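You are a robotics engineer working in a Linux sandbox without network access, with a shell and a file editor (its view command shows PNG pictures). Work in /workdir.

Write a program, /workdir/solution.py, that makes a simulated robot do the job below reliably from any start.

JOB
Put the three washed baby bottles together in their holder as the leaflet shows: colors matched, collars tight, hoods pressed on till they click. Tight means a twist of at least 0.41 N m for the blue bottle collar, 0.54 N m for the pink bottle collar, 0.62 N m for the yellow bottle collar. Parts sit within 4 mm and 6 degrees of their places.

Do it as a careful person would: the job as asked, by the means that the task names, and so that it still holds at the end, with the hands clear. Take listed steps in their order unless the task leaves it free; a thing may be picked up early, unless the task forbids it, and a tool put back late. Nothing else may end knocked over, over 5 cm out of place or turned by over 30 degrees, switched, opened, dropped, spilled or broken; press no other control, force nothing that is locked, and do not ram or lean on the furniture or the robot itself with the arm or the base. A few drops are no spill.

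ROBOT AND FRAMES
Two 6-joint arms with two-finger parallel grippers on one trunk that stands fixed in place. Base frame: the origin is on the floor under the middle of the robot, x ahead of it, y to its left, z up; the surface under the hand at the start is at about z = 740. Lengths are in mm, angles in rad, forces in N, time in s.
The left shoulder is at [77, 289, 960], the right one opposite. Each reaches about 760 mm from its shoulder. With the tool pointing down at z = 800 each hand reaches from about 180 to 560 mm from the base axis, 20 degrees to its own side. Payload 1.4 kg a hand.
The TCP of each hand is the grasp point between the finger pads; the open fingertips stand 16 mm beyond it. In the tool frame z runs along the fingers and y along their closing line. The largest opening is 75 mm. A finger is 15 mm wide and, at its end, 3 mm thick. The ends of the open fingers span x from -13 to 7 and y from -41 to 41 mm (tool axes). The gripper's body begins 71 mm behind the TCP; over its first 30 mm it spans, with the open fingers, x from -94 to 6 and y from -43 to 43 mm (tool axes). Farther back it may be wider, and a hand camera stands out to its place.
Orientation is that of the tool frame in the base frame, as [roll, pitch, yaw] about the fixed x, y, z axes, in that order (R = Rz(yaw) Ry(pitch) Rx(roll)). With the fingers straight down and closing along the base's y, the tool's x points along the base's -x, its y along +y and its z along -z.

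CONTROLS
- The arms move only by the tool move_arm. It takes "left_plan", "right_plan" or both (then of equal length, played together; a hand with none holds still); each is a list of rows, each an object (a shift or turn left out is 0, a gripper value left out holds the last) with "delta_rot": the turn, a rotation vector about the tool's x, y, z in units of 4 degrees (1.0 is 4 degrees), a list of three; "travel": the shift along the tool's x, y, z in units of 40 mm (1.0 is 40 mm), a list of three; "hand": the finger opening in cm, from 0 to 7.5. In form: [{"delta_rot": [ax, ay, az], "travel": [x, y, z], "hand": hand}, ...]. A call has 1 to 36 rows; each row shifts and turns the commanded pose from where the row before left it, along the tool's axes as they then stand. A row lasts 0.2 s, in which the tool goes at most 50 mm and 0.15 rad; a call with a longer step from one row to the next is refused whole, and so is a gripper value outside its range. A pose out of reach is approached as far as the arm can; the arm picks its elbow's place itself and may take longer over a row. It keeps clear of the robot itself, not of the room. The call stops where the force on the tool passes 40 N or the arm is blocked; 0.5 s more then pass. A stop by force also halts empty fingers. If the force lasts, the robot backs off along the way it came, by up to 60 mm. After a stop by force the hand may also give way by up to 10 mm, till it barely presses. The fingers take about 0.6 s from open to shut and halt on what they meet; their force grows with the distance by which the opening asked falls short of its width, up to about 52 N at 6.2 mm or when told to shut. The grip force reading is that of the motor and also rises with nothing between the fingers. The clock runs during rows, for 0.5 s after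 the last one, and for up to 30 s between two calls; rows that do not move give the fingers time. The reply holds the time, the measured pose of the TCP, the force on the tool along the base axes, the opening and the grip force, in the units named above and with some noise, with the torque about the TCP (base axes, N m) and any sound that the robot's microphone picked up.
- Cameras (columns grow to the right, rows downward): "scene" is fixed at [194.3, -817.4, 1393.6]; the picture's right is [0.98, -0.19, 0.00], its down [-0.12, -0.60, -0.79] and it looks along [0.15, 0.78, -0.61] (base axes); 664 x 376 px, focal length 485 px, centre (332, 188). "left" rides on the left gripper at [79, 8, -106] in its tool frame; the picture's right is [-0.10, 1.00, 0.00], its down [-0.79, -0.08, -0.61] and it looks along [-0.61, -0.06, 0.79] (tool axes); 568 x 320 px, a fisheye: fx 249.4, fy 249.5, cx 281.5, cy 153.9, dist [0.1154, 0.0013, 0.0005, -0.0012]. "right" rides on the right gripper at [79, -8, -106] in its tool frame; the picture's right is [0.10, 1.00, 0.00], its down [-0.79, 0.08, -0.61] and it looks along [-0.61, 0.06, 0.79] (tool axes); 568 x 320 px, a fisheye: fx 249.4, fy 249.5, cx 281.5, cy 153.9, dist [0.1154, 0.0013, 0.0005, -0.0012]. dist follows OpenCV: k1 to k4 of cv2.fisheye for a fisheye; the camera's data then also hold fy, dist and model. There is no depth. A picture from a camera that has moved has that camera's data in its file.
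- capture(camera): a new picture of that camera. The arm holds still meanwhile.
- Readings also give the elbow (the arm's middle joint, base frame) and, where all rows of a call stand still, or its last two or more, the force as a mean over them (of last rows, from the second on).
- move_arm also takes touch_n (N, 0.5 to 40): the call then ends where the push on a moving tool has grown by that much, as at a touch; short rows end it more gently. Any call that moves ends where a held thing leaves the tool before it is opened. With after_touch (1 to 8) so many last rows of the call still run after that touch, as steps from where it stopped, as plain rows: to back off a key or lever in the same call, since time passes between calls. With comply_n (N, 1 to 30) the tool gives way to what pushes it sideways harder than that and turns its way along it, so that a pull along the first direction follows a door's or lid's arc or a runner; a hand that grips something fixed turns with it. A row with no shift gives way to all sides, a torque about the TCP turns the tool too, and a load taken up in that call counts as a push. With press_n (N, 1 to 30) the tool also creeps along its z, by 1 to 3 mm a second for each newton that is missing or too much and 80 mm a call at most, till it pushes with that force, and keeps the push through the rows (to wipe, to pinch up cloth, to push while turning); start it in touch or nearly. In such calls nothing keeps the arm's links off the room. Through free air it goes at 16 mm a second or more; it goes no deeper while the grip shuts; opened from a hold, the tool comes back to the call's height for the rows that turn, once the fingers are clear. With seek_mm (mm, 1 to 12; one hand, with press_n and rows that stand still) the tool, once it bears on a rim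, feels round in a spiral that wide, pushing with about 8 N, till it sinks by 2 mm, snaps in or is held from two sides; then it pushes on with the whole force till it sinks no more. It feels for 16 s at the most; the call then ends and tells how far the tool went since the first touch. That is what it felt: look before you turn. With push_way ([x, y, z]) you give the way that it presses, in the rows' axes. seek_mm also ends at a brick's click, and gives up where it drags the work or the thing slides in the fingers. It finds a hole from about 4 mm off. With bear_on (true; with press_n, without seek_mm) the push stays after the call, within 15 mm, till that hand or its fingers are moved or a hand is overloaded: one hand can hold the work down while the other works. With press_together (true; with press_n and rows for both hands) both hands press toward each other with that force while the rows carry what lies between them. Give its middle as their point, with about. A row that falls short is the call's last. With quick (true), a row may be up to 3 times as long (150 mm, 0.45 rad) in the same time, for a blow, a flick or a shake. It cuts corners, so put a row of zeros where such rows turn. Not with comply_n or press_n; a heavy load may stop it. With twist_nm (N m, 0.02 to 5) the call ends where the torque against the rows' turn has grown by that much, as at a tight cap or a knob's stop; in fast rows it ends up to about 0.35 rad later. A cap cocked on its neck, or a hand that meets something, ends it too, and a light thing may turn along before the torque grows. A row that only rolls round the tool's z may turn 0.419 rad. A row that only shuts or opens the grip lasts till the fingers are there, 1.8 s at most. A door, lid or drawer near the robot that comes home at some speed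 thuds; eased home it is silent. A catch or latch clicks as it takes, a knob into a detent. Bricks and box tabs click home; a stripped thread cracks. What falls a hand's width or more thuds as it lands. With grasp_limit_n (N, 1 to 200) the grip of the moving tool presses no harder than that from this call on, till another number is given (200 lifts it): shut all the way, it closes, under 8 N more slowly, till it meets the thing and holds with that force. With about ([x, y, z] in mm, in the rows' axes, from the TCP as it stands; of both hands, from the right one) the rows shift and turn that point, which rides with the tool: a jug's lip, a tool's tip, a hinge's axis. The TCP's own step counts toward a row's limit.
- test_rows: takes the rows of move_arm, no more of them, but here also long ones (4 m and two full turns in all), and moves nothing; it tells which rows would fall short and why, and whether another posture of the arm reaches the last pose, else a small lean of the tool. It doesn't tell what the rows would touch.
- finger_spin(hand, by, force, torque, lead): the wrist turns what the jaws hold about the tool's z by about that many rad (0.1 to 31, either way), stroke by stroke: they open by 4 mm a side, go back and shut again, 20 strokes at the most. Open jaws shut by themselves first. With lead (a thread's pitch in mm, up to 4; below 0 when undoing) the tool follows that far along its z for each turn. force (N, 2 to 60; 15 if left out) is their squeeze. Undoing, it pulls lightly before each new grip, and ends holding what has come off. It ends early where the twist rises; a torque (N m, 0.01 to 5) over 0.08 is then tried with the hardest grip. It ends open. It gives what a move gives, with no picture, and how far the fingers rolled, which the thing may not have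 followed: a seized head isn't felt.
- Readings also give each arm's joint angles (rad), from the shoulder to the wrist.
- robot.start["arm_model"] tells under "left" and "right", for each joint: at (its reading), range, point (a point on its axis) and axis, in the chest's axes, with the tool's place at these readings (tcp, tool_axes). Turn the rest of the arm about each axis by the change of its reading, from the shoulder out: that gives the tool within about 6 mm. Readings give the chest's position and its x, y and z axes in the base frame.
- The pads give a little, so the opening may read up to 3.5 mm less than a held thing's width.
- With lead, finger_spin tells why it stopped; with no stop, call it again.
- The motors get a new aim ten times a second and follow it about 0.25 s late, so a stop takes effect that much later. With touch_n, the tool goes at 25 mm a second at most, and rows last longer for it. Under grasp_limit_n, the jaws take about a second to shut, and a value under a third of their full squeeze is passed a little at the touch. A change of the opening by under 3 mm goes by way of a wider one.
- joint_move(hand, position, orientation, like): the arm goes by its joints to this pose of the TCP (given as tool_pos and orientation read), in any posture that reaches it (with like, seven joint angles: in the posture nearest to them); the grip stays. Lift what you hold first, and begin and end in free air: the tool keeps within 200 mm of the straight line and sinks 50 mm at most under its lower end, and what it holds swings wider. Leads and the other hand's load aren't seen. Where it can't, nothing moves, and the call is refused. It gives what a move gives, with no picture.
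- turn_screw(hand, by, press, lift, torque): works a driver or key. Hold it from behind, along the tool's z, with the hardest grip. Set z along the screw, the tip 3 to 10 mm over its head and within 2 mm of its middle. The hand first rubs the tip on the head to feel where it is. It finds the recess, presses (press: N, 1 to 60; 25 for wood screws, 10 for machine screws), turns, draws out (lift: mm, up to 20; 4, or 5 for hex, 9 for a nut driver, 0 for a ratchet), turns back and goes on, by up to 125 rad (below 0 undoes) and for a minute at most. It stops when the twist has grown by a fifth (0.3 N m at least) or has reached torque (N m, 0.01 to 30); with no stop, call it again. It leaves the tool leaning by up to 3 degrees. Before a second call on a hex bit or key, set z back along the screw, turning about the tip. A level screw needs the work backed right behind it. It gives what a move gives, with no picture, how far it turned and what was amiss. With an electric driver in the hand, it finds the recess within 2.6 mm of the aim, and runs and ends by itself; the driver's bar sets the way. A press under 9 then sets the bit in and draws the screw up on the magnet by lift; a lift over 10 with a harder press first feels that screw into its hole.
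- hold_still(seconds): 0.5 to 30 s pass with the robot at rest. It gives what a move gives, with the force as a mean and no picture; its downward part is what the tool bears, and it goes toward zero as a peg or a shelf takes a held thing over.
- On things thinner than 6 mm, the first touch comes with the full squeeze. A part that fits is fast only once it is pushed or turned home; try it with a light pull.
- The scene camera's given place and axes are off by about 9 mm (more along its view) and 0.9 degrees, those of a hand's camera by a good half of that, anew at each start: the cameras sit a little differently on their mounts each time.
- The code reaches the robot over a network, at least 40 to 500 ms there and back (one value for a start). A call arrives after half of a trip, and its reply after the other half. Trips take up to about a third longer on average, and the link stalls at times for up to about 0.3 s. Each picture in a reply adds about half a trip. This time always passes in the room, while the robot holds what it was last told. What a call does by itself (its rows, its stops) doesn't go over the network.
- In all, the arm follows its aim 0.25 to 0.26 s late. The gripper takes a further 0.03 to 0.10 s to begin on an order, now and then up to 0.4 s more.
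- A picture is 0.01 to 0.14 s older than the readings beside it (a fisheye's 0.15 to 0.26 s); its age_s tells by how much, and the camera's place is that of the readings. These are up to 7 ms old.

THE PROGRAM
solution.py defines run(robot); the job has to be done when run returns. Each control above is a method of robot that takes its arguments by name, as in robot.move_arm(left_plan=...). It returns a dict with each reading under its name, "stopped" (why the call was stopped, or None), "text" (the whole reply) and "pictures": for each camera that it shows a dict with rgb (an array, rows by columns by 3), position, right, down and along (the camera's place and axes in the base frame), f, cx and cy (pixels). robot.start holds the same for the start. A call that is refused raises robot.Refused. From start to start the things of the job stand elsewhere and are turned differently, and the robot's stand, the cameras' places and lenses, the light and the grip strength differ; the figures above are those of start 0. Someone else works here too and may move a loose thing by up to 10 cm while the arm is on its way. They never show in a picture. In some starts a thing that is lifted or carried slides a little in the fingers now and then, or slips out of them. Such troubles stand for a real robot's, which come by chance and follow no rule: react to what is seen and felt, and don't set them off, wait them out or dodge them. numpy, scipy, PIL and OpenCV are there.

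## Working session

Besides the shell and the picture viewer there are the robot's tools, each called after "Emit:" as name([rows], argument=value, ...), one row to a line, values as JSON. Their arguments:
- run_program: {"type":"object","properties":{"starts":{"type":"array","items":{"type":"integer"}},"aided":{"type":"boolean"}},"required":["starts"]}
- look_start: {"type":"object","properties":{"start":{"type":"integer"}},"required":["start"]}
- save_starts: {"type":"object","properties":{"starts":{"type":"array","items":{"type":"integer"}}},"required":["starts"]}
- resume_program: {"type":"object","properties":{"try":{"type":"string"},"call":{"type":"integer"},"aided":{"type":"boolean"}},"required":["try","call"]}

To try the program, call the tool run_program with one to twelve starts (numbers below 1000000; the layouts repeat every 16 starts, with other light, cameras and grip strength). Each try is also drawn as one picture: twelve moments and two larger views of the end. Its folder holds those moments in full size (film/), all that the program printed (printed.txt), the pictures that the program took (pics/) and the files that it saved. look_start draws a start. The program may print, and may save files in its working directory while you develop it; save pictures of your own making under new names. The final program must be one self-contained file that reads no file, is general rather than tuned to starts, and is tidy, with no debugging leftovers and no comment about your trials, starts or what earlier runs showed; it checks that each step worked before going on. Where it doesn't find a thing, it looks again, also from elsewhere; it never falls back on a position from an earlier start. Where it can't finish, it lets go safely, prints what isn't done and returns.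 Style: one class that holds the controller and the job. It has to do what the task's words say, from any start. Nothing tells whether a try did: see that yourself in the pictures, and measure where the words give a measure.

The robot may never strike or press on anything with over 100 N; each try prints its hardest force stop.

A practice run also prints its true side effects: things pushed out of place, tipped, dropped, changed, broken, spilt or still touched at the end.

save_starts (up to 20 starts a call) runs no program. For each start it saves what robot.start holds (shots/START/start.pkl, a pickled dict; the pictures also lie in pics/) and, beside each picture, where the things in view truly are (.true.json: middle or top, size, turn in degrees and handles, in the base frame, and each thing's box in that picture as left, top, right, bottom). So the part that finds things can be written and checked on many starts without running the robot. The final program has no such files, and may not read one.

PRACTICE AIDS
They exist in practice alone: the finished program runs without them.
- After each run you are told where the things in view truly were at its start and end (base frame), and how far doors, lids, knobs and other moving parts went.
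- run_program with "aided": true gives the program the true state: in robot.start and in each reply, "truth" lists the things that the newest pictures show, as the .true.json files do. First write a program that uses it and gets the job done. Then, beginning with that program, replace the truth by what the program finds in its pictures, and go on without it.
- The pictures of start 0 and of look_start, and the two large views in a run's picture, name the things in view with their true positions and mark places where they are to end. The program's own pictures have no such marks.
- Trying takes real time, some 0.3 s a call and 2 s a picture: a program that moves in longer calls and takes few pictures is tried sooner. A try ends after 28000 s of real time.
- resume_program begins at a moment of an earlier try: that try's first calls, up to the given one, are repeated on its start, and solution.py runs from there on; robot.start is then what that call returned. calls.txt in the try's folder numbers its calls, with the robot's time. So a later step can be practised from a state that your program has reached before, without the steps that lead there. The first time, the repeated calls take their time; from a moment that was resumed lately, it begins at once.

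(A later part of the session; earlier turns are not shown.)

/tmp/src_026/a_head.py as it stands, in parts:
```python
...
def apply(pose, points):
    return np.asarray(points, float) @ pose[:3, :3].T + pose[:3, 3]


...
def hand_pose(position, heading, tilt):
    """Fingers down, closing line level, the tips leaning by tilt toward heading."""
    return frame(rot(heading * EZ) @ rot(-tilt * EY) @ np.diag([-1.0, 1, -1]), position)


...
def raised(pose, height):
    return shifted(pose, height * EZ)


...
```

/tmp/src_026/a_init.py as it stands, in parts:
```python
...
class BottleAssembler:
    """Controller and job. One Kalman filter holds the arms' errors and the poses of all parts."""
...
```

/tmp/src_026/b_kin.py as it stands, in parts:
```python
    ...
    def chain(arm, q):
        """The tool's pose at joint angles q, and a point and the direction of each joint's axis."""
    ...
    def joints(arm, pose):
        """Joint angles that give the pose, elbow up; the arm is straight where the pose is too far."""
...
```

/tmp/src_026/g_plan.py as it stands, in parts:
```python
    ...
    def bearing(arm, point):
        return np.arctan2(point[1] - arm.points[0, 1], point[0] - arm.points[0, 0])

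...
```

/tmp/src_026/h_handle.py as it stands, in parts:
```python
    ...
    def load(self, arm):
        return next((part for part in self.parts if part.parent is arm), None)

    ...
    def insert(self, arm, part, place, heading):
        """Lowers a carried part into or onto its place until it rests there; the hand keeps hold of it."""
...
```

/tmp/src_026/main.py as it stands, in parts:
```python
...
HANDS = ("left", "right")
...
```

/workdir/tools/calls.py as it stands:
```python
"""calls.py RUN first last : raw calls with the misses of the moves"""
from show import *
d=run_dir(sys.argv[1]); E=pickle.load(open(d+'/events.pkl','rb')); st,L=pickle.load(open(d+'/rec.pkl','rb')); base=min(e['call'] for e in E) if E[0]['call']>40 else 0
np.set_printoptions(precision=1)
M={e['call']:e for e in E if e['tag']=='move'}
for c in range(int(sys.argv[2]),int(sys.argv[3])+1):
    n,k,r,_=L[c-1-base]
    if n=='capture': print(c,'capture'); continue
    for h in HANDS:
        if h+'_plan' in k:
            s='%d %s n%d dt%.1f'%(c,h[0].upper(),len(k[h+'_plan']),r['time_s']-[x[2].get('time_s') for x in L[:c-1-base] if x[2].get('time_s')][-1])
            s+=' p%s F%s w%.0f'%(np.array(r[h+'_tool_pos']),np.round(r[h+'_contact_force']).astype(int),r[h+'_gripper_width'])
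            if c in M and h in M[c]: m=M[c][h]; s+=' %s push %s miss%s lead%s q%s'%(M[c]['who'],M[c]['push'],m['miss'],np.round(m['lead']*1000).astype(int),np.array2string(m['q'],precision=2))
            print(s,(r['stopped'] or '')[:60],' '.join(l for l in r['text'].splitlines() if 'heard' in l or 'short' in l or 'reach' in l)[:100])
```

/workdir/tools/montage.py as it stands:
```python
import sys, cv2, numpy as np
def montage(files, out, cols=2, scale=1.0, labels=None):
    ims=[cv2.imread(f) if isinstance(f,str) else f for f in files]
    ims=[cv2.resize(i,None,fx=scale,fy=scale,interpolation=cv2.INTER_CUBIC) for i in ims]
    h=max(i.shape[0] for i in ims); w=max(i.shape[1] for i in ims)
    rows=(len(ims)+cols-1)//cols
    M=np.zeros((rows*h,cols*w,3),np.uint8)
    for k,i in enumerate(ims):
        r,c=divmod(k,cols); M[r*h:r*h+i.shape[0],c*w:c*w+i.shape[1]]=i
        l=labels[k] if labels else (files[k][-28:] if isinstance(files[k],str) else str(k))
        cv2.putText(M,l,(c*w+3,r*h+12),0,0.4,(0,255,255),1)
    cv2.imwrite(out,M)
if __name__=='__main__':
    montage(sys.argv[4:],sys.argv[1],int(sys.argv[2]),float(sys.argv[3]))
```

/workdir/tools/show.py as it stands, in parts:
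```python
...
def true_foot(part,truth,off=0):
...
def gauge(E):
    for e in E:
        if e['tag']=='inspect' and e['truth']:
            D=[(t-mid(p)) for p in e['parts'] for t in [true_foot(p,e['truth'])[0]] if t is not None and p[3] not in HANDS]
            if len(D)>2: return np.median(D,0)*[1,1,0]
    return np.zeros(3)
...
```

View /workdir/start0/pics/000_scene.png

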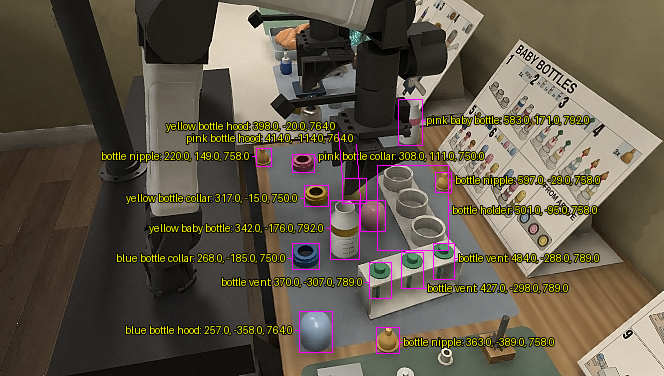

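```bash
cd /workdir; export PYTHONWARNINGS=ignore; cat > /tmp/m1.py <<'E'
import sys; sys.path.insert(0,'/workdir/tools')
from traced import *
import re
o=pickle.load(open('runs/027_start16/map.pkl','rb'))
st,L=pickle.load(open('runs/026_start16/rec.pkl','rb'))
class R: start=st
a=BottleAssembler(R); arm=a.arms['right']
print(arm.points, arm.wrist)
for x,y,t,sw,q,text,r in o:
    bad=str([v for k,v in r.items() if 'short' in k])
    p=np.array([x,y,755.]); T=hand_pose(p,a.bearing(arm,p)+sw,t)
    m=re.match(r'..row 3 \(row 3: the arm would meet the robot.s body; short by ([\d.]+)',bad)
    if m:
        T=raised(T,float(m.group(1))); q=a.joints(arm,T); _,P,_=a.chain(arm,q)
        print('B',x,y,t,sw,m.group(1),q,'p3',P[3].round(0),'p4',P[4].round(0),'hb',apply(T,[-43,0,-200]).round(0))
    elif bad=='[]':
        q=a.joints(arm,T); _,P,_=a.chain(arm,q)
        print('ok',x,y,t,sw,q,'p3',P[3].round(0),'p4',P[4].round(0),'hb',apply(T,[-43,0,-200]).round(0))
E
python /tmp/m1.py; python tools/show.py 026_16 296 330
```

```text
[[  60.   -300.    919.2 ]
 [  80.01 -300.    960.1 ]
 [  80.03 -300.   1224.11]
 [  20.   -300.   1469.11]
 [  20.   -300.   1543.11]
 [  20.   -300.   1543.11]] [ -44.01    0.   -166.36]
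B 220 -350 0.35 -1.2 70.0 [-0.21 -0.28  2.7   0.62  1.91  1.27] p3 [ 212. -333. 1070.] p4 [ 219. -334.  996.] hb [ 218. -322. 1028.]
B 220 -350 0.35 1.2 69.0 [-0.39 -0.27  2.7   0.62  1.24 -1.27] p3 [ 203. -359. 1069.] p4 [ 210. -362.  995.] hb [ 202. -372. 1027.]
B 220 -350 0.65 -1.2 78.0 [ 0.1  -0.25  2.7   0.72  2.22  1.61] p3 [ 217. -284. 1066.] p4 [ 216. -285.  992.] hb [ 214. -263. 1018.]
B 220 -350 0.65 1.2 83.0 [-0.71 -0.27  2.68  0.75  0.92 -1.61] p3 [ 180. -402. 1071.] p4 [ 179. -401.  997.] hb [ 166. -418. 1023.]
B 220 -200 0.35 -1.2 51.0 [ 0.64 -0.11  2.67  0.48  1.91  1.26] p3 [ 201. -195. 1051.] p4 [ 207. -191.  977.] hb [ 197. -183. 1009.]
B 220 -200 0.35 1.2 64.0 [ 0.48 -0.16  2.64  0.56  1.24 -1.26] p3 [ 216. -219. 1064.] p4 [ 223. -215.  990.] hb [ 225. -228. 1022.]
B 220 -200 0.65 -1.2 78.0 [ 0.91 -0.17  2.64  0.66  2.22  1.55] p3 [ 167. -161. 1066.] p4 [ 167. -161.  992.] hb [ 150. -148. 1018.]
B 220 -200 0.65 1.2 58.0 [ 0.2  -0.09  2.68  0.54  0.92 -1.55] p3 [ 231. -265. 1046.] p4 [ 232. -264.  972.] hb [ 236. -285.  998.]
B 220 -50 0.65 0 83.0 [ 1.   -0.09  2.62 -0.04  1.57  0.  ] p3 [ 160. -143. 1056.] p4 [ 185. -105.  997.] hb [ 173. -123. 1023.]
B 220 -50 0.65 1.2 45.0 [ 0.78  0.29  2.32  0.42  0.93 -1.38] p3 [ 253. -109. 1033.] p4 [ 259. -103.  959.] hb [ 271. -120.  985.]
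ok 250 -350 0.35 -1.2 [-0.18  0.16  2.72  0.16  1.91  1.26] p3 [ 241. -333. 1000.] p4 [ 248. -334.  926.] hb [ 247. -322.  958.]
ok 250 -350 0.35 1.2 [-0.33  0.16  2.72  0.16  1.24 -1.26] p3 [ 233. -360. 1000.] p4 [ 241. -363.  926.] hb [ 233. -373.  958.]
ok 250 -350 0.65 -1.2 [0.08 0.22 2.74 0.16 2.22 1.53] p3 [ 241. -285.  988.] p4 [ 243. -285.  914.] hb [ 240. -264.  940.]
ok 250 -350 0.65 1.2 [-0.6   0.22  2.74  0.16  0.92 -1.53] p3 [ 210. -402.  988.] p4 [ 211. -403.  914.] hb [ 199. -420.  940.]
B 250 -200 0.35 -1.2 38.0 [0.55 0.04 2.6  0.39 1.9  1.25] p3 [ 231. -194. 1038.] p4 [ 238. -190.  964.] hb [ 229. -182.  996.]
B 250 -200 0.35 0 37.0 [ 0.48 -0.04  2.71  0.12  1.57 -0.  ] p3 [ 214. -219. 1033.] p4 [ 236. -207.  963.] hb [ 225. -213.  995.]
ok 250 -200 0.35 1.2 [ 0.41  0.21  2.65  0.18  1.24 -1.25] p3 [ 244. -219. 1000.] p4 [ 252. -216.  926.] hb [ 253. -228.  958.]
B 250 -200 0.65 -1.2 77.0 [ 0.79 -0.07  2.56  0.61  2.22  1.49] p3 [ 198. -159. 1065.] p4 [ 200. -157.  991.] hb [ 184. -143. 1017.]
ok 250 -200 0.65 1.2 [ 0.17  0.26  2.67  0.16  0.92 -1.49] p3 [ 254. -266.  988.] p4 [ 257. -265.  914.] hb [ 260. -286.  940.]
B 250 -50 0.65 0 72.0 [ 0.92  0.02  2.58 -0.11  1.57 -0.  ] p3 [ 183. -138. 1045.] p4 [ 210. -102.  986.] hb [ 197. -119. 1012.]
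ok 250 -50 0.65 1.2 [ 0.71  0.48  2.29  0.25  0.93 -1.37] p3 [ 277. -112.  988.] p4 [ 284. -106.  914.] hb [ 295. -124.  940.]
ok 290 -350 0.35 -1.2 [-0.15  0.27  2.56  0.2   1.9   1.25] p3 [ 280. -333. 1000.] p4 [ 288. -334.  926.] hb [ 286. -322.  958.]
B 290 -350 0.35 0 31.0 [-0.21  0.06  2.64  0.09  1.57  0.  ] p3 [ 250. -341. 1027.] p4 [ 275. -347.  957.] hb [ 262. -344.  989.]
ok 290 -350 0.35 1.2 [-0.28  0.27  2.56  0.2   1.24 -1.25] p3 [ 274. -361. 1000.] p4 [ 281. -363.  926.] hb [ 274. -374.  958.]
ok 290 -350 0.65 -1.2 [0.07 0.3  2.6  0.17 2.22 1.46] p3 [ 275. -286.  988.] p4 [ 280. -285.  914.] hb [ 276. -264.  940.]
B 290 -350 0.65 0 78.0 [-0.21 -0.36  2.84  0.01  1.57  0.  ] p3 [ 182. -327. 1051.] p4 [ 226. -336.  992.] hb [ 205. -332. 1018.]
ok 290 -350 0.65 1.2 [-0.5   0.3   2.6   0.17  0.92 -1.46] p3 [ 249. -402.  988.] p4 [ 254. -405.  914.] hb [ 242. -422.  940.]
ok 290 -200 0.35 -1.2 [0.47 0.31 2.5  0.22 1.9  1.24] p3 [ 272. -193. 1000.] p4 [ 279. -189.  926.] hb [ 270. -180.  958.]
B 290 -200 0.35 0 25.0 [0.41 0.14 2.59 0.06 1.57 0.  ] p3 [ 252. -216. 1021.] p4 [ 276. -206.  951.] hb [ 264. -211.  983.]
ok 290 -200 0.35 1.2 [ 0.35  0.31  2.5   0.22  1.24 -1.24] p3 [ 283. -219. 1000.] p4 [ 291. -216.  926.] hb [ 291. -228.  958.]
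ok 290 -200 0.65 -1.2 [0.67 0.34 2.54 0.18 2.22 1.44] p3 [ 239. -157.  988.] p4 [ 244. -153.  914.] hb [ 229. -138.  940.]
B 290 -200 0.65 0 75.0 [ 0.41 -0.26  2.8  -0.04  1.57  0.  ] p3 [ 189. -244. 1048.] p4 [ 230. -226.  989.] hb [ 210. -235. 1015.]
ok 290 -200 0.65 1.2 [ 0.15  0.34  2.54  0.18  0.93 -1.44] p3 [ 287. -266.  988.] p4 [ 293. -266.  914.] hb [ 293. -287.  940.]
ok 290 -50 0.65 0 [ 0.83  0.41  2.55 -0.46  1.57 -0.  ] p3 [ 215. -131.  973.] p4 [246. -98. 914.] hb [ 231. -114.  940.]
ok 290 -50 0.65 1.2 [ 0.64  0.54  2.18  0.29  0.93 -1.35] p3 [ 311. -115.  987.] p4 [ 319. -109.  914.] hb [ 328. -128.  940.]
  298 pick_up R | nipple 0.62 z740.4 t0.1 err(0.1 -0.7 -0.6) t0 o: 
299 fit_on right amber nipple yellow bottle 0.25
  301 insert R | nipple 1.05 z879.2 t0.2 err(0.7 0.6 0.2) t0 | bottle 1.30 z745.9 t0.1 err(1.3 0.8 -0.1) t0 || est(-13.7 -6.1 133.3) true(-13.0 -6.0 133.0) o: bo1.2 ve1.4 ve1.6 ho1.1 ni1.0 cu0.4 cu0.9
  303 insert R | nipple 1.09 z862.6 t0.3 err(0.5 1.0 0.6) t0 o: bo1.3 ve1.6 ve1.6 bo1.3 ni1.0 cu0.8 cu0.9
  309 insert R | nipple 1.09 z855.7 t0.8 err(0.4 0.7 -0.3) t1 o: bo1.2 ve1.7 ve1.7 bo0.9 ni1.1 cu0.9 cu0.7
  312 withdraw R | nipple -0.11 z855.1 t0.3 err(19.0 6.2 1.1) t0 o: bo0.2 cu0.8
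312 Trying again: the amber nipple is not where it was.
312 get_clear 
314 find_again 
320 fetch pink collar pink bottle right 0.50 take 1.04 give 1.04 ease 1.00
  322 reach_for R | collar 0.93 z739.8 t0.0 err(0.1 0.4 -0.2) t0 o: 
  324 reach_for R | collar 0.93 z739.9 t0.0 err(0.1 0.4 -0.1) t0 o: 
  329 pick_up R | collar 0.88 z740.6 t0.3 err(-0.3 0.8 0.6) t0 o: 
330 fit_on right pink collar pink bottle 1.04
```

```bash
cd /workdir; export PYTHONWARNINGS=ignore; cat > /tmp/m1.py <<'E'
import sys; sys.path.insert(0,'/workdir/tools')
from traced import *
import re
o=pickle.load(open('runs/027_start16/map.pkl','rb'))
st,L=pickle.load(open('runs/026_start16/rec.pkl','rb'))
class R: start=st
a=BottleAssembler(R); arm=a.arms['right']
B=[];K=[]
for x,y,t,sw,q,text,r in o:
    bad=str([v for k,v in r.items() if 'short' in k])
    p=np.array([x,y,755.]); T=hand_pose(p,a.bearing(arm,p)+sw,t)
    m=re.match(r'..row 3 \(row 3: the arm would meet the robot.s body; short by ([\d.]+)',bad)
    if m: B.append(raised(T,float(m.group(1))))
    elif bad=='[]': K.append(T)
balls=a.balls(arm,75,False)
def gap(T,X,Z):
    P=apply(T,balls[:,:3]); d=np.c_[P[:,0]-X,P[:,2]-Z]; 
    g=np.where(d.max(1)>0,norm(np.maximum(d,0),axis=1),d.max(1))-balls[:,3]; return g.min(),g.argmin()
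res=sorted((np.std([gap(T,X,Z)[0] for T in B]),X,Z,np.mean([gap(T,X,Z)[0] for T in B]),min(gap(T,X,Z)[0] for T in K)) for X in range(110,200,5) for Z in range(820,940,5))
for r in res[:6]: print(np.round(r,1))
X,Z=res[0][1:3]
print([(round(gap(T,X,Z)[0]),int(gap(T,X,Z)[1])) for T in B]); print([round(gap(T,X,Z)[0]) for T in K])
print([round(gap(T,150,925)[0]) for T in B]); print([round(gap(T,150,925)[0]) for T in K])
E
python /tmp/m1.py; grep -l "meet the robot" runs/026*/rec.pkl; python - <<'E'
import pickle,glob
for d in sorted(glob.glob('/workdir/runs/026*')):
    st,L=pickle.load(open(d+'/rec.pkl','rb'))
    for i,(n,k,r,t) in enumerate(L):
        ks=[x for x in r if 'reach' in x or 'short' in x or 'meet' in x]
        if ks or r.get('stopped'): print(d[-7:],i,r.get('stopped'),[(x,r[x]) for x in ks],[r[h+'_tool_pos'] for h in('left','right') if h+'_plan' in k])
E
```

```text
[  2.6 145.  825.   28.6   1.2]
[  2.6 150.  830.   22.7  -3.8]
[  2.7 145.  820.   32.    1.2]
[  2.7 155.  830.   20.3  -8.8]
[  2.7 160.  835.   14.3 -13.8]
[  2.8 155.  835.   16.7  -8.8]
[(29, 17), (33, 5), (30, 15), (32, 39), (34, 20), (28, 2), (27, 39), (28, 5), (32, 39), (29, 4), (28, 39), (26, 39), (26, 39), (25, 39), (27, 39), (27, 39), (26, 39), (27, 39)]
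[42, 13, 40, 1, 41, 45, 47, 81, 57, 79, 46, 38, 83, 25, 84, 29, 84]
[7, -28, 6, -39, -49, 0, -64, 5, -27, 5, -14, -30, -27, -6, -1, -19, 6, -10]
[37, 7, 35, -4, 33, 36, 34, 76, 51, 74, 41, 33, 77, 20, 78, 24, 74]
runs/026_start16/rec.pkl
start16 164 None [('right hand out of reach, approached as far as the arm can', "row 5 (row 5: the arm would meet the robot's body; short by 13.0 mm and 0.0 rad)")] [[212.5, 155.0, 790.5]]
start16 166 None [('right hand out of reach, approached as far as the arm can', "row 5 (row 5: the arm would meet the robot's body; short by 4.0 mm and 0.0 rad)")] [[214.1, 151.5, 779.6]]
start16 167 None [('right hand out of reach, approached as far as the arm can', "row 1 (row 1: the arm would meet the robot's body; short by 6.0 mm and 0.017 rad)")] [[214.0, 151.5, 779.3]]
start16 168 None [('right hand out of reach, approached as far as the arm can', "row 2 (row 2: the arm would meet the robot's body; short by 3.0 mm and 0.0 rad)")] [[213.3, 149.4, 778.7]]
start16 205 None [('right hand out of reach, approached as far as the arm can', 'row 5 (row 5: the arm is stretched; short by 7.0 mm and 0.0 rad)')] [[613.7, -27.5, 889.9]]
start16 207 None [('right hand out of reach, approached as far as the arm can', 'row 1 (row 1: the arm is stretched; short by 35.0 mm and 0.07 rad)')] [[613.0, -25.5, 890.7]]
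start16 261 stopped in row 7 (right hand): the force on the tool passed its limit at 40 N (the readings are from after the stop); the commanded pose is now the measured one [] [[509.0, -87.3, 880.2]]
start16 825 stopped in row 4 (right hand): the arm was blocked; the commanded pose is now the measured one [] [[498.6, 1.9, 882.0]]
start16 876 stopped in row 7 (left hand): the arm was blocked; the commanded pose is now the measured one [] [[497.7, -10.9, 875.4]]
start16 891 stopped in row 7 (left hand): the arm was blocked; the commanded pose is now the measured one [] [[498.6, -14.9, 876.2]]
start16 906 stopped in row 6 (left hand): the arm was blocked; the commanded pose is now the measured one [] [[498.5, -13.5, 875.5]]
start16 921 stopped in row 7 (left hand): the arm was blocked; the commanded pose is now the measured one [] [[499.2, -15.8, 876.1]]
start16 981 stopped in row 7 (left hand): the arm was blocked; the commanded pose is now the measured one [] [[501.1, -21.3, 876.8]]
start16 985 stopped in row 26 (left hand): the arm was blocked (hand on something outside); the commanded pose is now the measured one [] [[355.9, -85.0, 870.3]]
start18 335 stopped in row 17 (right hand): the arm was blocked; the commanded pose is now the measured one [] [[626.1, -258.8, 870.3]]
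start18 346 stopped in row 16 (right hand): the arm was blocked; the commanded pose is now the measured one [] [[629.0, -258.3, 867.0]]
start18 357 stopped in row 16 (right hand): the arm was blocked; the commanded pose is now the measured one [] [[633.9, -259.8, 868.1]]
start18 368 stopped in row 17 (right hand): the arm was blocked; the commanded pose is now the measured one [] [[639.0, -259.1, 872.0]]
start18 379 stopped in row 16 (right hand): the arm was blocked; the commanded pose is now the measured one [] [[641.9, -261.2, 871.7]]
start18 390 stopped in row 18 (right hand): the arm was blocked; the commanded pose is now the measured one [] [[644.4, -257.0, 863.9]]
start18 401 stopped in row 15 (right hand): the arm was blocked; the commanded pose is now the measured one [] [[649.4, -259.6, 868.6]]
start18 412 stopped in row 15 (right hand): the arm was blocked; the commanded pose is now the measured one [] [[653.3, -255.0, 858.4]]
start18 423 stopped in row 15 (right hand): the arm was blocked; the commanded pose is now the measured one [] [[659.1, -258.3, 868.0]]
start18 434 stopped in row 15 (right hand): the arm was blocked; the commanded pose is now the measured one [] [[666.5, -254.3, 863.7]]
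start18 445 stopped in row 16 (right hand): the arm was blocked; the commanded pose is now the measured one [] [[669.5, -255.7, 861.4]]
start18 456 stopped in row 14 (right hand): the arm was blocked; the commanded pose is now the measured one [] [[672.3, -255.3, 861.0]]
start18 467 stopped in row 12 (right hand): the arm was blocked; the commanded pose is now the measured one [] [[675.5, -255.5, 863.3]]
start18 476 stopped in row 13 (right hand): the arm was blocked; the commanded pose is now the measured one [] [[678.8, -256.8, 865.0]]
start18 487 stopped in row 13 (right hand): the arm was blocked; the commanded pose is now the measured one [] [[685.1, -258.3, 872.0]]
start20 809 stopped in row 14 (left hand): the force on the tool passed its limit at 40 N (the readings are from after the stop); the commanded pose is now the measured one [] [[382.4, -13.6, 874.8]]
start22 688 stopped in row 11 (left hand): the arm was blocked; the commanded pose is now the measured one [] [[608.0, 40.1, 865.2]]
start22 699 stopped in row 11 (left hand): the arm was blocked; the commanded pose is now the measured one [] [[608.1, 39.7, 863.6]]
start22 708 stopped in row 11 (left hand): the arm was blocked; the commanded pose is now the measured one [] [[610.4, 39.7, 863.6]]
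start24 1226 stopped in row 4 (right hand): the arm was blocked; the commanded pose is now the measured one [] [[613.0, -171.9, 885.1]]
start24 1240 stopped in row 7 (right hand): the arm was blocked; the commanded pose is now the measured one [] [[614.7, -169.6, 886.1]]
start31 617 stopped in row 15 (right hand): the arm was blocked; the commanded pose is now the measured one [] [[638.8, -63.3, 857.2]]
start31 628 stopped in row 15 (right hand): the arm was blocked; the commanded pose is now the measured one [] [[643.0, -60.8, 853.8]]
start31 639 stopped in row 15 (right hand): the arm was blocked; the commanded pose is now the measured one [] [[647.1, -62.0, 859.7]]
start31 648 stopped in row 15 (right hand): the arm was blocked; the commanded pose is now the measured one [] [[648.3, -61.5, 856.6]]
start31 659 stopped in row 14 (right hand): the arm was blocked; the commanded pose is now the measured one [] [[652.0, -60.1, 855.5]]
start31 670 stopped in row 14 (right hand): the arm was blocked; the commanded pose is now the measured one [] [[652.4, -58.4, 851.5]]
```

```bash
cd /workdir; export PYTHONWARNINGS=ignore; tail -qn1 runs/026*/printed.txt; free -m; cat > /tmp/ev.py <<'E'
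import sys; sys.path.insert(0,'/workdir/tools')
from show import *
for d in sorted(glob.glob('/workdir/runs/%s*'%sys.argv[1])):
    st,L=pickle.load(open(d+'/rec.pkl','rb')); print('==',d[-8:],len(L))
    last={}; tools={h:np.array(st[h+'_tool_pos']) for h in HANDS}; W={h:75 for h in HANDS}; hist=[]
    for i,(n,k,r,_) in enumerate(L):
        if 'left_tool_pos' in r: tools={h:np.array(r[h+'_tool_pos']) for h in HANDS}; W={h:r[h+'_gripper_width'] for h in HANDS}
        hist.append(tools)
        if r.get('heard'): print(i,'heard',r['heard'])
        T=r.get('truth') or []
        for t in T:
            if sum(u['name']==t['name'] for u in T)>1 or 'nipple' in t['name'] or t['name']=='bottle vent' or 'centre' not in t: continue
            c=np.array(t['centre'],float)
            if t['name'] in last:
                j,c0=last[t['name']]
                if norm(c-c0)>6:
                    near=min(norm((H[h]-p)[:2]) for H in hist[j:i+1] for h in HANDS for p in (c,c0))
                    if near>45: print(j,i,t['name'],c0,c,'tilt',t.get('tilt'),'near %.0f'%near)
            last[t['name']]=(i,c)
E
python /tmp/ev.py 026
```

```text
calls 992 real 4224 cpu 201
calls 491 real 1929 cpu 110
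calls 816 real 3719 cpu 165
calls 712 real 2522 cpu 154
calls 1250 real 5290 cpu 234
calls 674 real 2735 cpu 135
               total        used        free      shared  buff/cache   available
Mem:            3984         343        3570          13         300        3641
Swap:              0           0           0
== _start16 992
840 heard snap
982 983 yellow bottle hood [398. -20. 764.] [ 368. -107.  764.] tilt 0 near 54
984 985 pink bottle hood [ 416. -116.  764.] [ 424. -120.  764.] tilt 0 near 68
988 989 blue baby bottle [266.  43. 777.] [254.  58. 782.] tilt 81 near 50
989 990 blue baby bottle [254.  58. 782.] [256.  54. 773.] tilt 81 near 64
== _start18 491
== _start20 816
624 heard snap
648 heard snap
705 heard snap
== _start22 712
== _start24 1250
== _start31 674
```

```bash
cd /workdir; export PYTHONWARNINGS=ignore; python - <<'E'
import pickle
st,L=pickle.load(open('runs/026_start20/rec.pkl','rb'))
for t in L[300][2]['truth']: print(t)
print(L[300][2]['text'])
E
ls runs/026_start20 | head -30
```

```text
{'name': 'bottle holder', 'centre': [462.0, 209.0, 758.0], 'size': [256.0, 80.0, 36.0], 'yaw': -98.0, 'tilt': 0, 'foot_top_z': [740.0, 776.0]}
{'name': 'blue baby bottle', 'centre': [475.0, 296.0, 798.0], 'size': [52.0, 52.0, 105.0], 'yaw': 133.0, 'tilt': 0, 'foot_top_z': [746.0, 851.0]}
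{'name': 'bottle nipple', 'centre': [475.0, 295.0, 872.0], 'size': [34.0, 34.0, 37.0], 'yaw': -48.0, 'tilt': 0, 'foot_top_z': [854.0, 891.0]}
{'name': 'pink baby bottle', 'centre': [462.0, 209.0, 798.0], 'size': [52.0, 52.0, 105.0], 'yaw': -171.0, 'tilt': 0, 'foot_top_z': [746.0, 851.0]}
{'name': 'bottle vent', 'centre': [463.0, 208.0, 826.0], 'size': [34.0, 34.0, 75.0], 'yaw': -50.0, 'tilt': 0, 'foot_top_z': [789.0, 864.0]}
{'name': 'bottle nipple', 'centre': [452.0, 120.0, 872.0], 'size': [34.0, 34.0, 37.0], 'yaw': 6.0, 'tilt': 0, 'foot_top_z': [854.0, 891.0]}
{'name': 'yellow baby bottle', 'centre': [450.0, 122.0, 798.0], 'size': [52.0, 52.0, 105.0], 'yaw': -43.0, 'tilt': 0, 'foot_top_z': [746.0, 851.0]}
{'name': 'bottle vent', 'centre': [452.0, 121.0, 826.0], 'size': [34.0, 34.0, 75.0], 'yaw': -69.0, 'tilt': 0, 'foot_top_z': [789.0, 864.0]}
{'name': 'bottle nipple', 'centre': [462.0, 208.0, 872.0], 'size': [34.0, 34.0, 37.0], 'yaw': 48.0, 'tilt': 0, 'foot_top_z': [854.0, 891.0]}
{'name': 'blue bottle collar', 'centre': [475.0, 296.0, 854.0], 'size': [49.0, 49.0, 20.0], 'yaw': 114.0, 'tilt': 0, 'foot_top_z': [844.0, 864.0]}
{'name': 'blue bottle hood', 'centre': [282.0, -54.0, 764.0], 'size': [48.0, 48.0, 48.0], 'yaw': 65.0, 'tilt': 0, 'foot_top_z': [740.0, 788.0]}
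{'name': 'pink bottle collar', 'centre': [355.0, 160.0, 750.0], 'size': [49.0, 49.0, 20.0], 'yaw': -88.0, 'tilt': 0, 'foot_top_z': [740.0, 760.0]}
{'name': 'yellow bottle collar', 'centre': [269.0, 163.0, 750.0], 'size': [49.0, 49.0, 20.0], 'yaw': -77.0, 'tilt': 0, 'foot_top_z': [740.0, 760.0]}
{'name': 'yellow bottle hood', 'centre': [572.0, 16.0, 764.0], 'size': [48.0, 48.0, 48.0], 'yaw': -32.0, 'tilt': 0, 'foot_top_z': [740.0, 788.0]}
{'name': 'tap dome', 'centre': [360.0, 455.0, 762.0], 'size': [55.0, 55.0, 44.0], 'yaw': -90.0, 'tilt': 0, 'foot_top_z': [740.0, 784.0]}
{'name': 'spare tap lever', 'centre': [467.0, 535.0, 752.0], 'size': [38.0, 93.0, 25.0], 'yaw': -90.0, 'tilt': 0, 'foot_top_z': [740.0, 765.0]}
time_s: 547.7
left_tool_pos: [472.3, 292.1, 863.1]
left_orientation: [3.129, 0.366, -2.311]
left_contact_force: [-4.3, 1.8, -0.4]
left_mean force: [-6.67, 1.69, -0.73]
left_moment: [0.01, 0.01, -0.07]
left_gripper_width: 68.1
left_finger_force: 0.1
left_joint angles: [0.058, 0.504, 0.0, 1.649, 0.761, 1.861, 0.857]
left_elbow: [206.9, 291.9, 1190.9]
right_tool_pos: [288.7, -429.0, 1005.6]
right_orientation: [-3.096, 0.337, 2.878]
right_contact_force: [0.3, 0.0, 0.5]
right_mean force: [0.04, -0.14, -0.15]
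right_moment: [0.04, 0.03, -0.02]
right_gripper_width: 74.9
right_finger_force: 0.0
right_joint angles: [-0.497, -0.182, 0.0, 1.885, 1.101, 1.539, -0.22]
right_elbow: [36.0, -287.0, 1220.0]
left joints allow a turn about the tool's z of: [2.967, -1.047]
chest position: [-0.0, -0.1, 960.2]
chest axes: [[1.0, 0.0, 0.0], [0.0, 1.0, 0.0], [0.0, 0.0, 1.0]]
calls.txt
events.pkl
film
film.png
pics
printed.txt
rec.pkl
solution.py
state101.pkl
state109.pkl
state122.pkl
state130.pkl
state132.pkl
state140.pkl
state142.pkl
state152.pkl
state165.pkl
state175.pkl
state187.pkl
state192.pkl
state194.pkl
state202.pkl
state215.pkl
state223.pkl
state225.pkl
state232.pkl
state245.pkl
state255.pkl
state268.pkl
state275.pkl
```

```bash
cd /workdir; export PYTHONWARNINGS=ignore; for d in runs/026*; do echo == $d; grep -v "^calls" $d/printed.txt | sed 's/Trying again: //; s/the commanded pose.*//' | cut -c1-90 | awk '{k=$0; sub(/^[0-9]+ /,"",k); if(k!=p) printf "%s | ", $0; else printf "%s ", $1; p=k}'; echo; done; cat > /tmp/slide.py <<'E'
import sys; sys.path.insert(0,'/workdir/tools')
from show import *
for d in sorted(glob.glob('/workdir/runs/%s*'%sys.argv[1])):
    E=pickle.load(open(d+'/events.pkl','rb')); off=gauge(E); out=[]; first=None
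    for e in E:
        if e['tag']!='inspect' or not e['needed']: continue
        p=e['parts'][e['needed'][0]]
        if p[3] not in HANDS: first=None; continue
        t,tilt=true_foot(p,e['truth'],off)
        if t is None: continue
        T=e['tools'][p[3]]; h=apply(inv(T),p[2][:3,3]); lean=np.degrees(np.arctan2(*(inv(T)@p[2])[[0,2],2]))
        if e['who']=='pick_up' or first is None: first=(h,lean,e['call']); continue
        if norm(h-first[0])>3 or abs((lean-first[1]+180)%360-180)>3: out.append('%d-%d %s %s %s %.0f t%d'%(first[2],e['call'],e['who'],p[0],(h-first[0]).round(0),lean-first[1],tilt))
        first=(h,lean,e['call'])
    print(d[-8:],out)
E
python /tmp/slide.py 026
```

```text
== runs/026_start16
193 the fingers closed to 32 mm on the nipple. | 219 the amber nipple does not sit right. | 262 the right hand was stopped: stopped in row 7 (right hand): the force on the tool passe | 312 the amber nipple is not where it was. | 380 the pink collar does not go in. | 431 826 the right hand was stopped: stopped in row 4 (right hand): the arm was blocked;  | 844 the blue hood does not sit right. | 877 the left hand was stopped: stopped in row 7 (left hand): the arm was blocked;  | 892 907 the left hand was stopped: stopped in row 6 (left hand): the arm was blocked;  | 922 the left hand was stopped: stopped in row 7 (left hand): the arm was blocked;  | 937 the blue hood does not click. | 952 967 982 the left hand was stopped: stopped in row 7 (left hand): the arm was blocked;  | 992 Not done: hood of the blue bottle, hood of the pink bottle, hood of the yellow bottle. | 
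== runs/026_start18
232 the fingers closed to 33 mm on the nipple. | 336 the right hand was stopped: stopped in row 17 (right hand): the arm was blocked;  | 347 the right hand was stopped: stopped in row 16 (right hand): the arm was blocked;  | 358 369 the right hand was stopped: stopped in row 17 (right hand): the arm was blocked;  | 380 the right hand was stopped: stopped in row 16 (right hand): the arm was blocked;  | 391 the right hand was stopped: stopped in row 18 (right hand): the arm was blocked;  | 402 the right hand was stopped: stopped in row 15 (right hand): the arm was blocked;  | 413 424 435 446 the right hand was stopped: stopped in row 16 (right hand): the arm was blocked;  | 457 the right hand was stopped: stopped in row 14 (right hand): the arm was blocked;  | 468 the right hand was stopped: stopped in row 12 (right hand): the arm was blocked;  | 477 the right hand was stopped: stopped in row 13 (right hand): the arm was blocked;  | 488 491 Not done: collar of the blue bottle, collar of the pink bottle, collar of the yellow b | 
== runs/026_start20
99 the fingers closed to 32 mm on the vent. | 130 140 192 the fingers closed to 33 mm on the nipple. | 223 the fingers closed to 32 mm on the nipple. | 611 the pink hood does not click. | 675 the yellow hood does not click. | 690 705 720 735 750 765 778 793 808 816 Not done: hood of the yellow bottle. | 
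== runs/026_start22
189 the fingers closed to 32 mm on the vent. | 258 the fingers closed to 32 mm on the nipple. | 287 317 327 the fingers closed to 33 mm on the nipple. | 337 346 356 366 375 385 the fingers closed to 32 mm on the nipple. | 447 the amber nipple does not go in. | 470 the blue collar is not where it was. | 689 the left hand was stopped: stopped in row 11 (left hand): the arm was blocked;  | 700 709 712 Not done: collar of the pink bottle, collar of the yellow bottle, hood of the blue bot | 
== runs/026_start24
38 the fingers closed to 32 mm on the nipple. | 156 the fingers closed to 32 mm on the vent. | 206 281 the fingers closed to 32 mm on the nipple. | 362 the yellow collar does not go in. | 410 461 807 the blue collar does not go in. | 857 906 957 1008 1059 1108 1227 the right hand was stopped: stopped in row 4 (right hand): the arm was blocked;  | 1241 the right hand was stopped: stopped in row 7 (right hand): the arm was blocked;  | 1250 Not done: hood of the blue bottle, hood of the pink bottle, hood of the yellow bottle | 
== runs/026_start31
104 the fingers closed to 33 mm on the vent. | 113 the fingers closed to 32 mm on the vent. | 216 the fingers closed to 32 mm on the nipple. | 224 232 240 248 495 the yellow collar does not go in. | 544 595 618 the right hand was stopped: stopped in row 15 (right hand): the arm was blocked;  | 629 640 649 660 the right hand was stopped: stopped in row 14 (right hand): the arm was blocked;  | 671 674 Not done: collar of the pink bottle, collar of the yellow bottle, hood of the blue bot | 
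_start16 []
_start18 []
_start20 []
_start22 ['595-597 twist_tight bottle [2. 0. 3.] -1 t2', '601-623 tighten bottle [-2.  0. -3.] 1 t1']
_start24 []
_start31 ['61-64 insert bottle [4. 0. 1.] 1 t3', '428-433 insert bottle [ 2. -0. -4.] 2 t4']
```

```bash
cd /workdir; export PYTHONWARNINGS=ignore; cat > /tmp/hold.py <<'E'
import sys; sys.path.insert(0,'/workdir/tools')
from show import *
for d in sorted(glob.glob('/workdir/runs/%s*'%sys.argv[1])):
    E=pickle.load(open(d+'/events.pkl','rb')); out=[]; H=None; H0=None; cur='';
    for e in E:
        for t in e.get('truth') or []:
            if t['name']=='bottle holder': H=np.r_[t['centre'][:2],t['yaw']]
        if e['tag']=='call' and e['name'] in('fit_on','run_down','fetch','twist','check_all') and H is not None:
            if H0 is None: H0=H; out.append(str(H))
            if abs(H-H0).max()>1.5: out.append('%s->%s'%(cur,(H-H0).astype(int))); H0=H
            cur='%d %s %s'%(e['call'],e['name'],e['what'][:22])
    print(d[-8:],'; '.join(out),H)
E
python /tmp/hold.py 026; python tools/show.py 026_20 283 372; python tools/calls.py 026_20 286 312
```

```text
_start16 [501. -95. -89.]; 381 fit_on right pink collar pink->[2 1 0]; 923 fit_on left blue hood blue bo->[-2  0  1] [500. -95. -87.]
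_start18 [ 627. -174.  -90.]; 327 run_down yellow collar->[4 0 2]; 338 run_down yellow collar->[2 0 1]; 349 run_down yellow collar->[4 0 1]; 360 run_down yellow collar->[2 0 2]; 371 run_down yellow collar->[3 0 1]; 382 run_down yellow collar->[3 0 1]; 393 run_down yellow collar->[3 0 1]; 415 run_down yellow collar->[5 1 3]; 426 run_down yellow collar->[3 0 1]; 437 run_down yellow collar->[ 2 -1  1]; 448 run_down yellow collar->[2 1 1]; 470 run_down yellow collar->[3 0 1] [ 664. -173.  -73.]
_start20 [462. 209. -98.]; 706 fit_on left yellow hood yello->[-2  1 -1]; 736 fit_on left yellow hood yello->[-2  2 -2] [ 456.  213. -101.]
_start22 [612.  44. -85.]; 682 run_down pink collar->[2 0 1]; 691 run_down pink collar->[ 2 -1 -1] [619.  42. -85.]
_start24 [600. -86. -90.]; 91 fit_on left blue bottle blue ->[ 5 -1  0]; 312 fit_on right yellow collar ye->[ 2 -1  0]; 958 fit_on left blue collar blue ->[ 2 -1 -1] [610. -89. -91.]
_start31 [625.  20. -80.]; 609 run_down yellow collar->[2 1 2]; 620 run_down yellow collar->[3 1 2]; 631 run_down yellow collar->[2 0 1]; 642 run_down yellow collar->[2 1 1]; 651 run_down yellow collar->[2 0 1] [638.  24. -72.]
  284 insert L | collar 0.80 z844.7 t0.9 err(-0.2 -0.5 -1.3) t0 o: bo1.2 ve1.4 bo1.1 ni1.0 ni1.0 cu0.8 cu0.7
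  287 withdraw L | collar 0.89 z845.0 t0.4 err(0.7 -0.4 -1.0) t0 o: bo1.1 ni1.0
287 tighten blue collar
287 run_down blue collar
  289 reach_for L | collar 0.89 z844.9 t0.3 err(1.0 -0.4 -1.1) t0 o: bo1.2 ni1.1
  291 reach_for L | collar 0.86 z845.1 t0.6 err(0.9 -0.3 -0.9) t0 o: 
  297 run_down L | collar 0.85 z844.2 t0.6 err(1.0 -0.0 -0.8) t0 o: bo1.2 ni1.1 cu0.8
  302 run_down L | collar 0.84 z843.4 t0.6 err(0.8 -0.6 -0.6) t0 o: bo1.1 ni1.1 cu0.7
  310 run_down L | collar 0.85 z842.6 t0.8 err(0.3 -0.4 -0.4) t0 o: bo1.2 ni1.1 cu0.7
  315 run_down L | collar 0.86 z841.8 t1.0 err(0.4 -0.7 -0.2) t0 o: bo1.2 ni1.1 cu0.7
  320 run_down L | collar 0.83 z841.1 t1.3 err(0.3 -0.5 0.1) t0 o: bo1.1 ni1.1 cu0.7
  325 run_down L | collar 0.85 z840.3 t1.5 err(0.7 -0.8 0.3) t0 o: bo1.2 ni1.1 cu0.8
  327 pick_up L | bottle 1.20 z746.0 t1.1 err(2.4 -0.0 -0.0) t1 o: 
  330 tighten L | bottle 1.19 z888.9 t0.4 err(-1.5 0.5 -0.1) t1 o: co0.8 ni1.1
  332 twist_tight R | bottle 1.02 z888.3 t0.4 err(-0.8 0.1 -0.7) t1 o: 
  334 twist_tight R | bottle 1.10 z888.6 t0.4 err(-1.1 -0.2 -0.4) t1 o: 
  336 twist_tight R | bottle 1.18 z888.3 t0.6 err(-1.7 -0.9 0.3) t1 o: 
0.28 0.48 0.62 0.80 1.06 0.52 0.18 347 fit_on left blue bottle blue cup -0.16
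  349 insert L | bottle 1.20 z791.8 t0.5 err(1.4 -0.0 -0.2) t1 | cup 0.96 z739.2 t0.1 err(0.7 -0.1 -0.8) t0 || est(3.4 2.9 52.6) true(2.8 2.9 52.0) o: bo1.3 co0.8 ni1.1 ni1.0 cu0.8
  351 insert L | bottle 1.22 z780.5 t0.1 err(1.2 -0.6 -0.5) t1 o: bo1.3 co0.8 ni1.0 ni0.9 cu1.0 cu0.8
  357 insert L | bottle 1.26 z745.0 t0.1 err(1.0 -1.1 -1.0) t1 o: bo1.2 co0.8 ni1.0 ni0.9 cu0.7 cu0.7
  360 withdraw L | bottle 1.21 z746.1 t0.2 err(0.4 -0.2 0.1) t0 o: co0.9 ni0.9 cu0.9
360 fetch pink collar pink bottle left 0.50 take -0.45 give -0.07 ease 1.00
  362 reach_for L | collar 0.91 z739.8 t0.0 err(0.5 -0.1 -0.2) t0 o: bo1.0 co1.1 cu0.8
  364 reach_for L | collar 0.85 z739.8 t0.0 err(0.5 -0.2 -0.2) t0 o: 
  367 pick_up L | collar 0.78 z740.2 t0.1 err(-0.9 0.1 0.2) t0 o: 
368 fit_on left pink collar pink bottle -0.08
  370 insert L | collar 0.77 z906.3 t1.0 err(-0.2 -0.5 -0.7) t1 | bottle 0.96 z745.9 t0.8 err(0.5 -0.0 -0.1) t0 || est(2.0 -2.7 160.4) true(2.0 -2.0 161.0) o: ve1.7 ve1.7 co0.9 bo1.3 ni0.9 ni0.9 ni1.0
  372 insert L | collar 0.75 z865.2 t1.0 err(-0.1 -0.7 0.2) t0 o: bo1.1 ve1.6 bo1.2 co0.9 bo1.3 ni1.1 ni0.9 ni1.0 cu0.7 cu0.8 cu0.8
286 L n7 dt2.1 p[475.1 296.2 916.2] F[-1  0 -3] w68 withdraw push None miss[-0.8  0.  -2.9] lead[ -1 -13 -10   9  -1  -1] q[ 0.    0.27  1.81  0.55  1.5  -0.19]  
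287 capture
288 L n19 dt5.3 p[472.  290.  926.4] F[-5  1 -2] w68 travel push None miss[-0.5 -1.4  3.2] lead[ 2 16 -9  5  9  6] q[0.06 0.44 1.48 0.98 1.86 0.86]  
289 capture
290 L n10 dt3.3 p[474.1 294.4 863.2] F[0 0 2] w68 reach_for push None miss[1.  0.5 0.6] lead[-3 15  9 -5  7  7] q[0.05 0.51 1.65 0.75 1.86 0.86]  
291 capture
292 L n3 dt1.7 p[473.2 291.7 863.2] F[-3  0  0] w68 settle push None miss[0.2 0.1 0.4] lead[ 4 16 -8  7  8  4] q[0.06 0.51 1.65 0.76 1.86 0.86]  
293 L n1 dt1.6 p[473.2 291.7 863.2] F[-4  1  0] w48  
294 L n27 dt6.2 p[475.5 297.3 860.3] F[-4  0 10] w48 run_down push 12 miss[-1.7  0.6 -3.8] lead[ -4   0  -5   1 -10  -7] q[-0.01  0.5   1.68  0.7   1.34 -0.79]  
295 L n4 dt1.7 p[476.8 297.4 862.7] F[-3 -1 -1] w68  
296 L n23 dt5.3 p[473.1 291.3 864.2] F[-6  2 -1] w68 run_down push None miss[ 0.1 -0.3  1.4] lead[ 4 10 -6  4  8  7] q[0.06 0.51 1.64 0.76 1.86 0.86]  
297 capture
298 L n1 dt2.2 p[473.2 291.3 864.4] F[0 1 0] w48  
299 L n27 dt6.1 p[474.2 296.9 861.2] F[-4 -1 10] w48 run_down push 12 miss[-2.3 -0.2 -4. ] lead[-3  1 -8  2 -3 -9] q[-0.01  0.49  1.68  0.71  1.33 -0.8 ]  
300 L n4 dt1.7 p[475.5 297.3 863.1] F[0 0 0] w68  
301 L n24 dt5.5 p[472.3 292.1 863.1] F[-4  2  0] w68 run_down push None miss[-0.7  0.2  1.1] lead[ 5 11 -8  5  7  7] q[0.06 0.51 1.65 0.76 1.86 0.86]  
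302 capture
303 L n3 dt1.9 p[474.  290.8 862.9] F[0 1 2] w68 settle push None miss[ 1.3 -0.3  1.8] lead[ 4 14 10 -6  7  5] q[0.06 0.51 1.65 0.75 1.86 0.86]  
304 L n3 dt1.3 p[471.3 293.2 859. ] F[1 0 2] w68 settle push None miss[-1.4  0.4 -2.1] lead[-4 15  0  1  5  2] q[0.05 0.51 1.66 0.74 1.86 0.86]  
305 L n3 dt1.3 p[471.3 291.1 859.6] F[-5  1  0] w68 settle push None miss[-1.4 -0.  -1.5] lead[ 3 10 -7  0  5  2] q[0.06 0.51 1.65 0.76 1.86 0.86]  
306 L n1 dt1.7 p[471.5 290.7 859.7] F[-4  1 -1] w49  
307 L n27 dt6.1 p[473.9 298.  856.6] F[-3  0 10] w49 run_down push 12 miss[-2.6  0.3 -4. ] lead[ -5   4 -14   7 -11 -11] q[-0.01  0.49  1.7   0.68  1.35 -0.79]  
308 L n4 dt1.7 p[475.6 297.5 858.9] F[1 0 1] w68  
309 L n23 dt5.3 p[472.2 290.5 862.2] F[-5  0  0] w68 run_down push None miss[-0.5 -0.6  1.1] lead[ 2 10 -7  4  5  6] q[0.06 0.51 1.65 0.76 1.86 0.86]  
310 capture
311 L n1 dt2.3 p[472.6 290.6 862.5] F[0 0 1] w49  
312 L n27 dt6.1 p[473.8 297.2 859.3] F[-4 -1 10] w49 run_down push 12 miss[-1.7  0.7 -4.1] lead[-3 -1 -5  1 -8 -7] q[-0.01  0.49  1.69  0.69  1.34 -0.79]  
```

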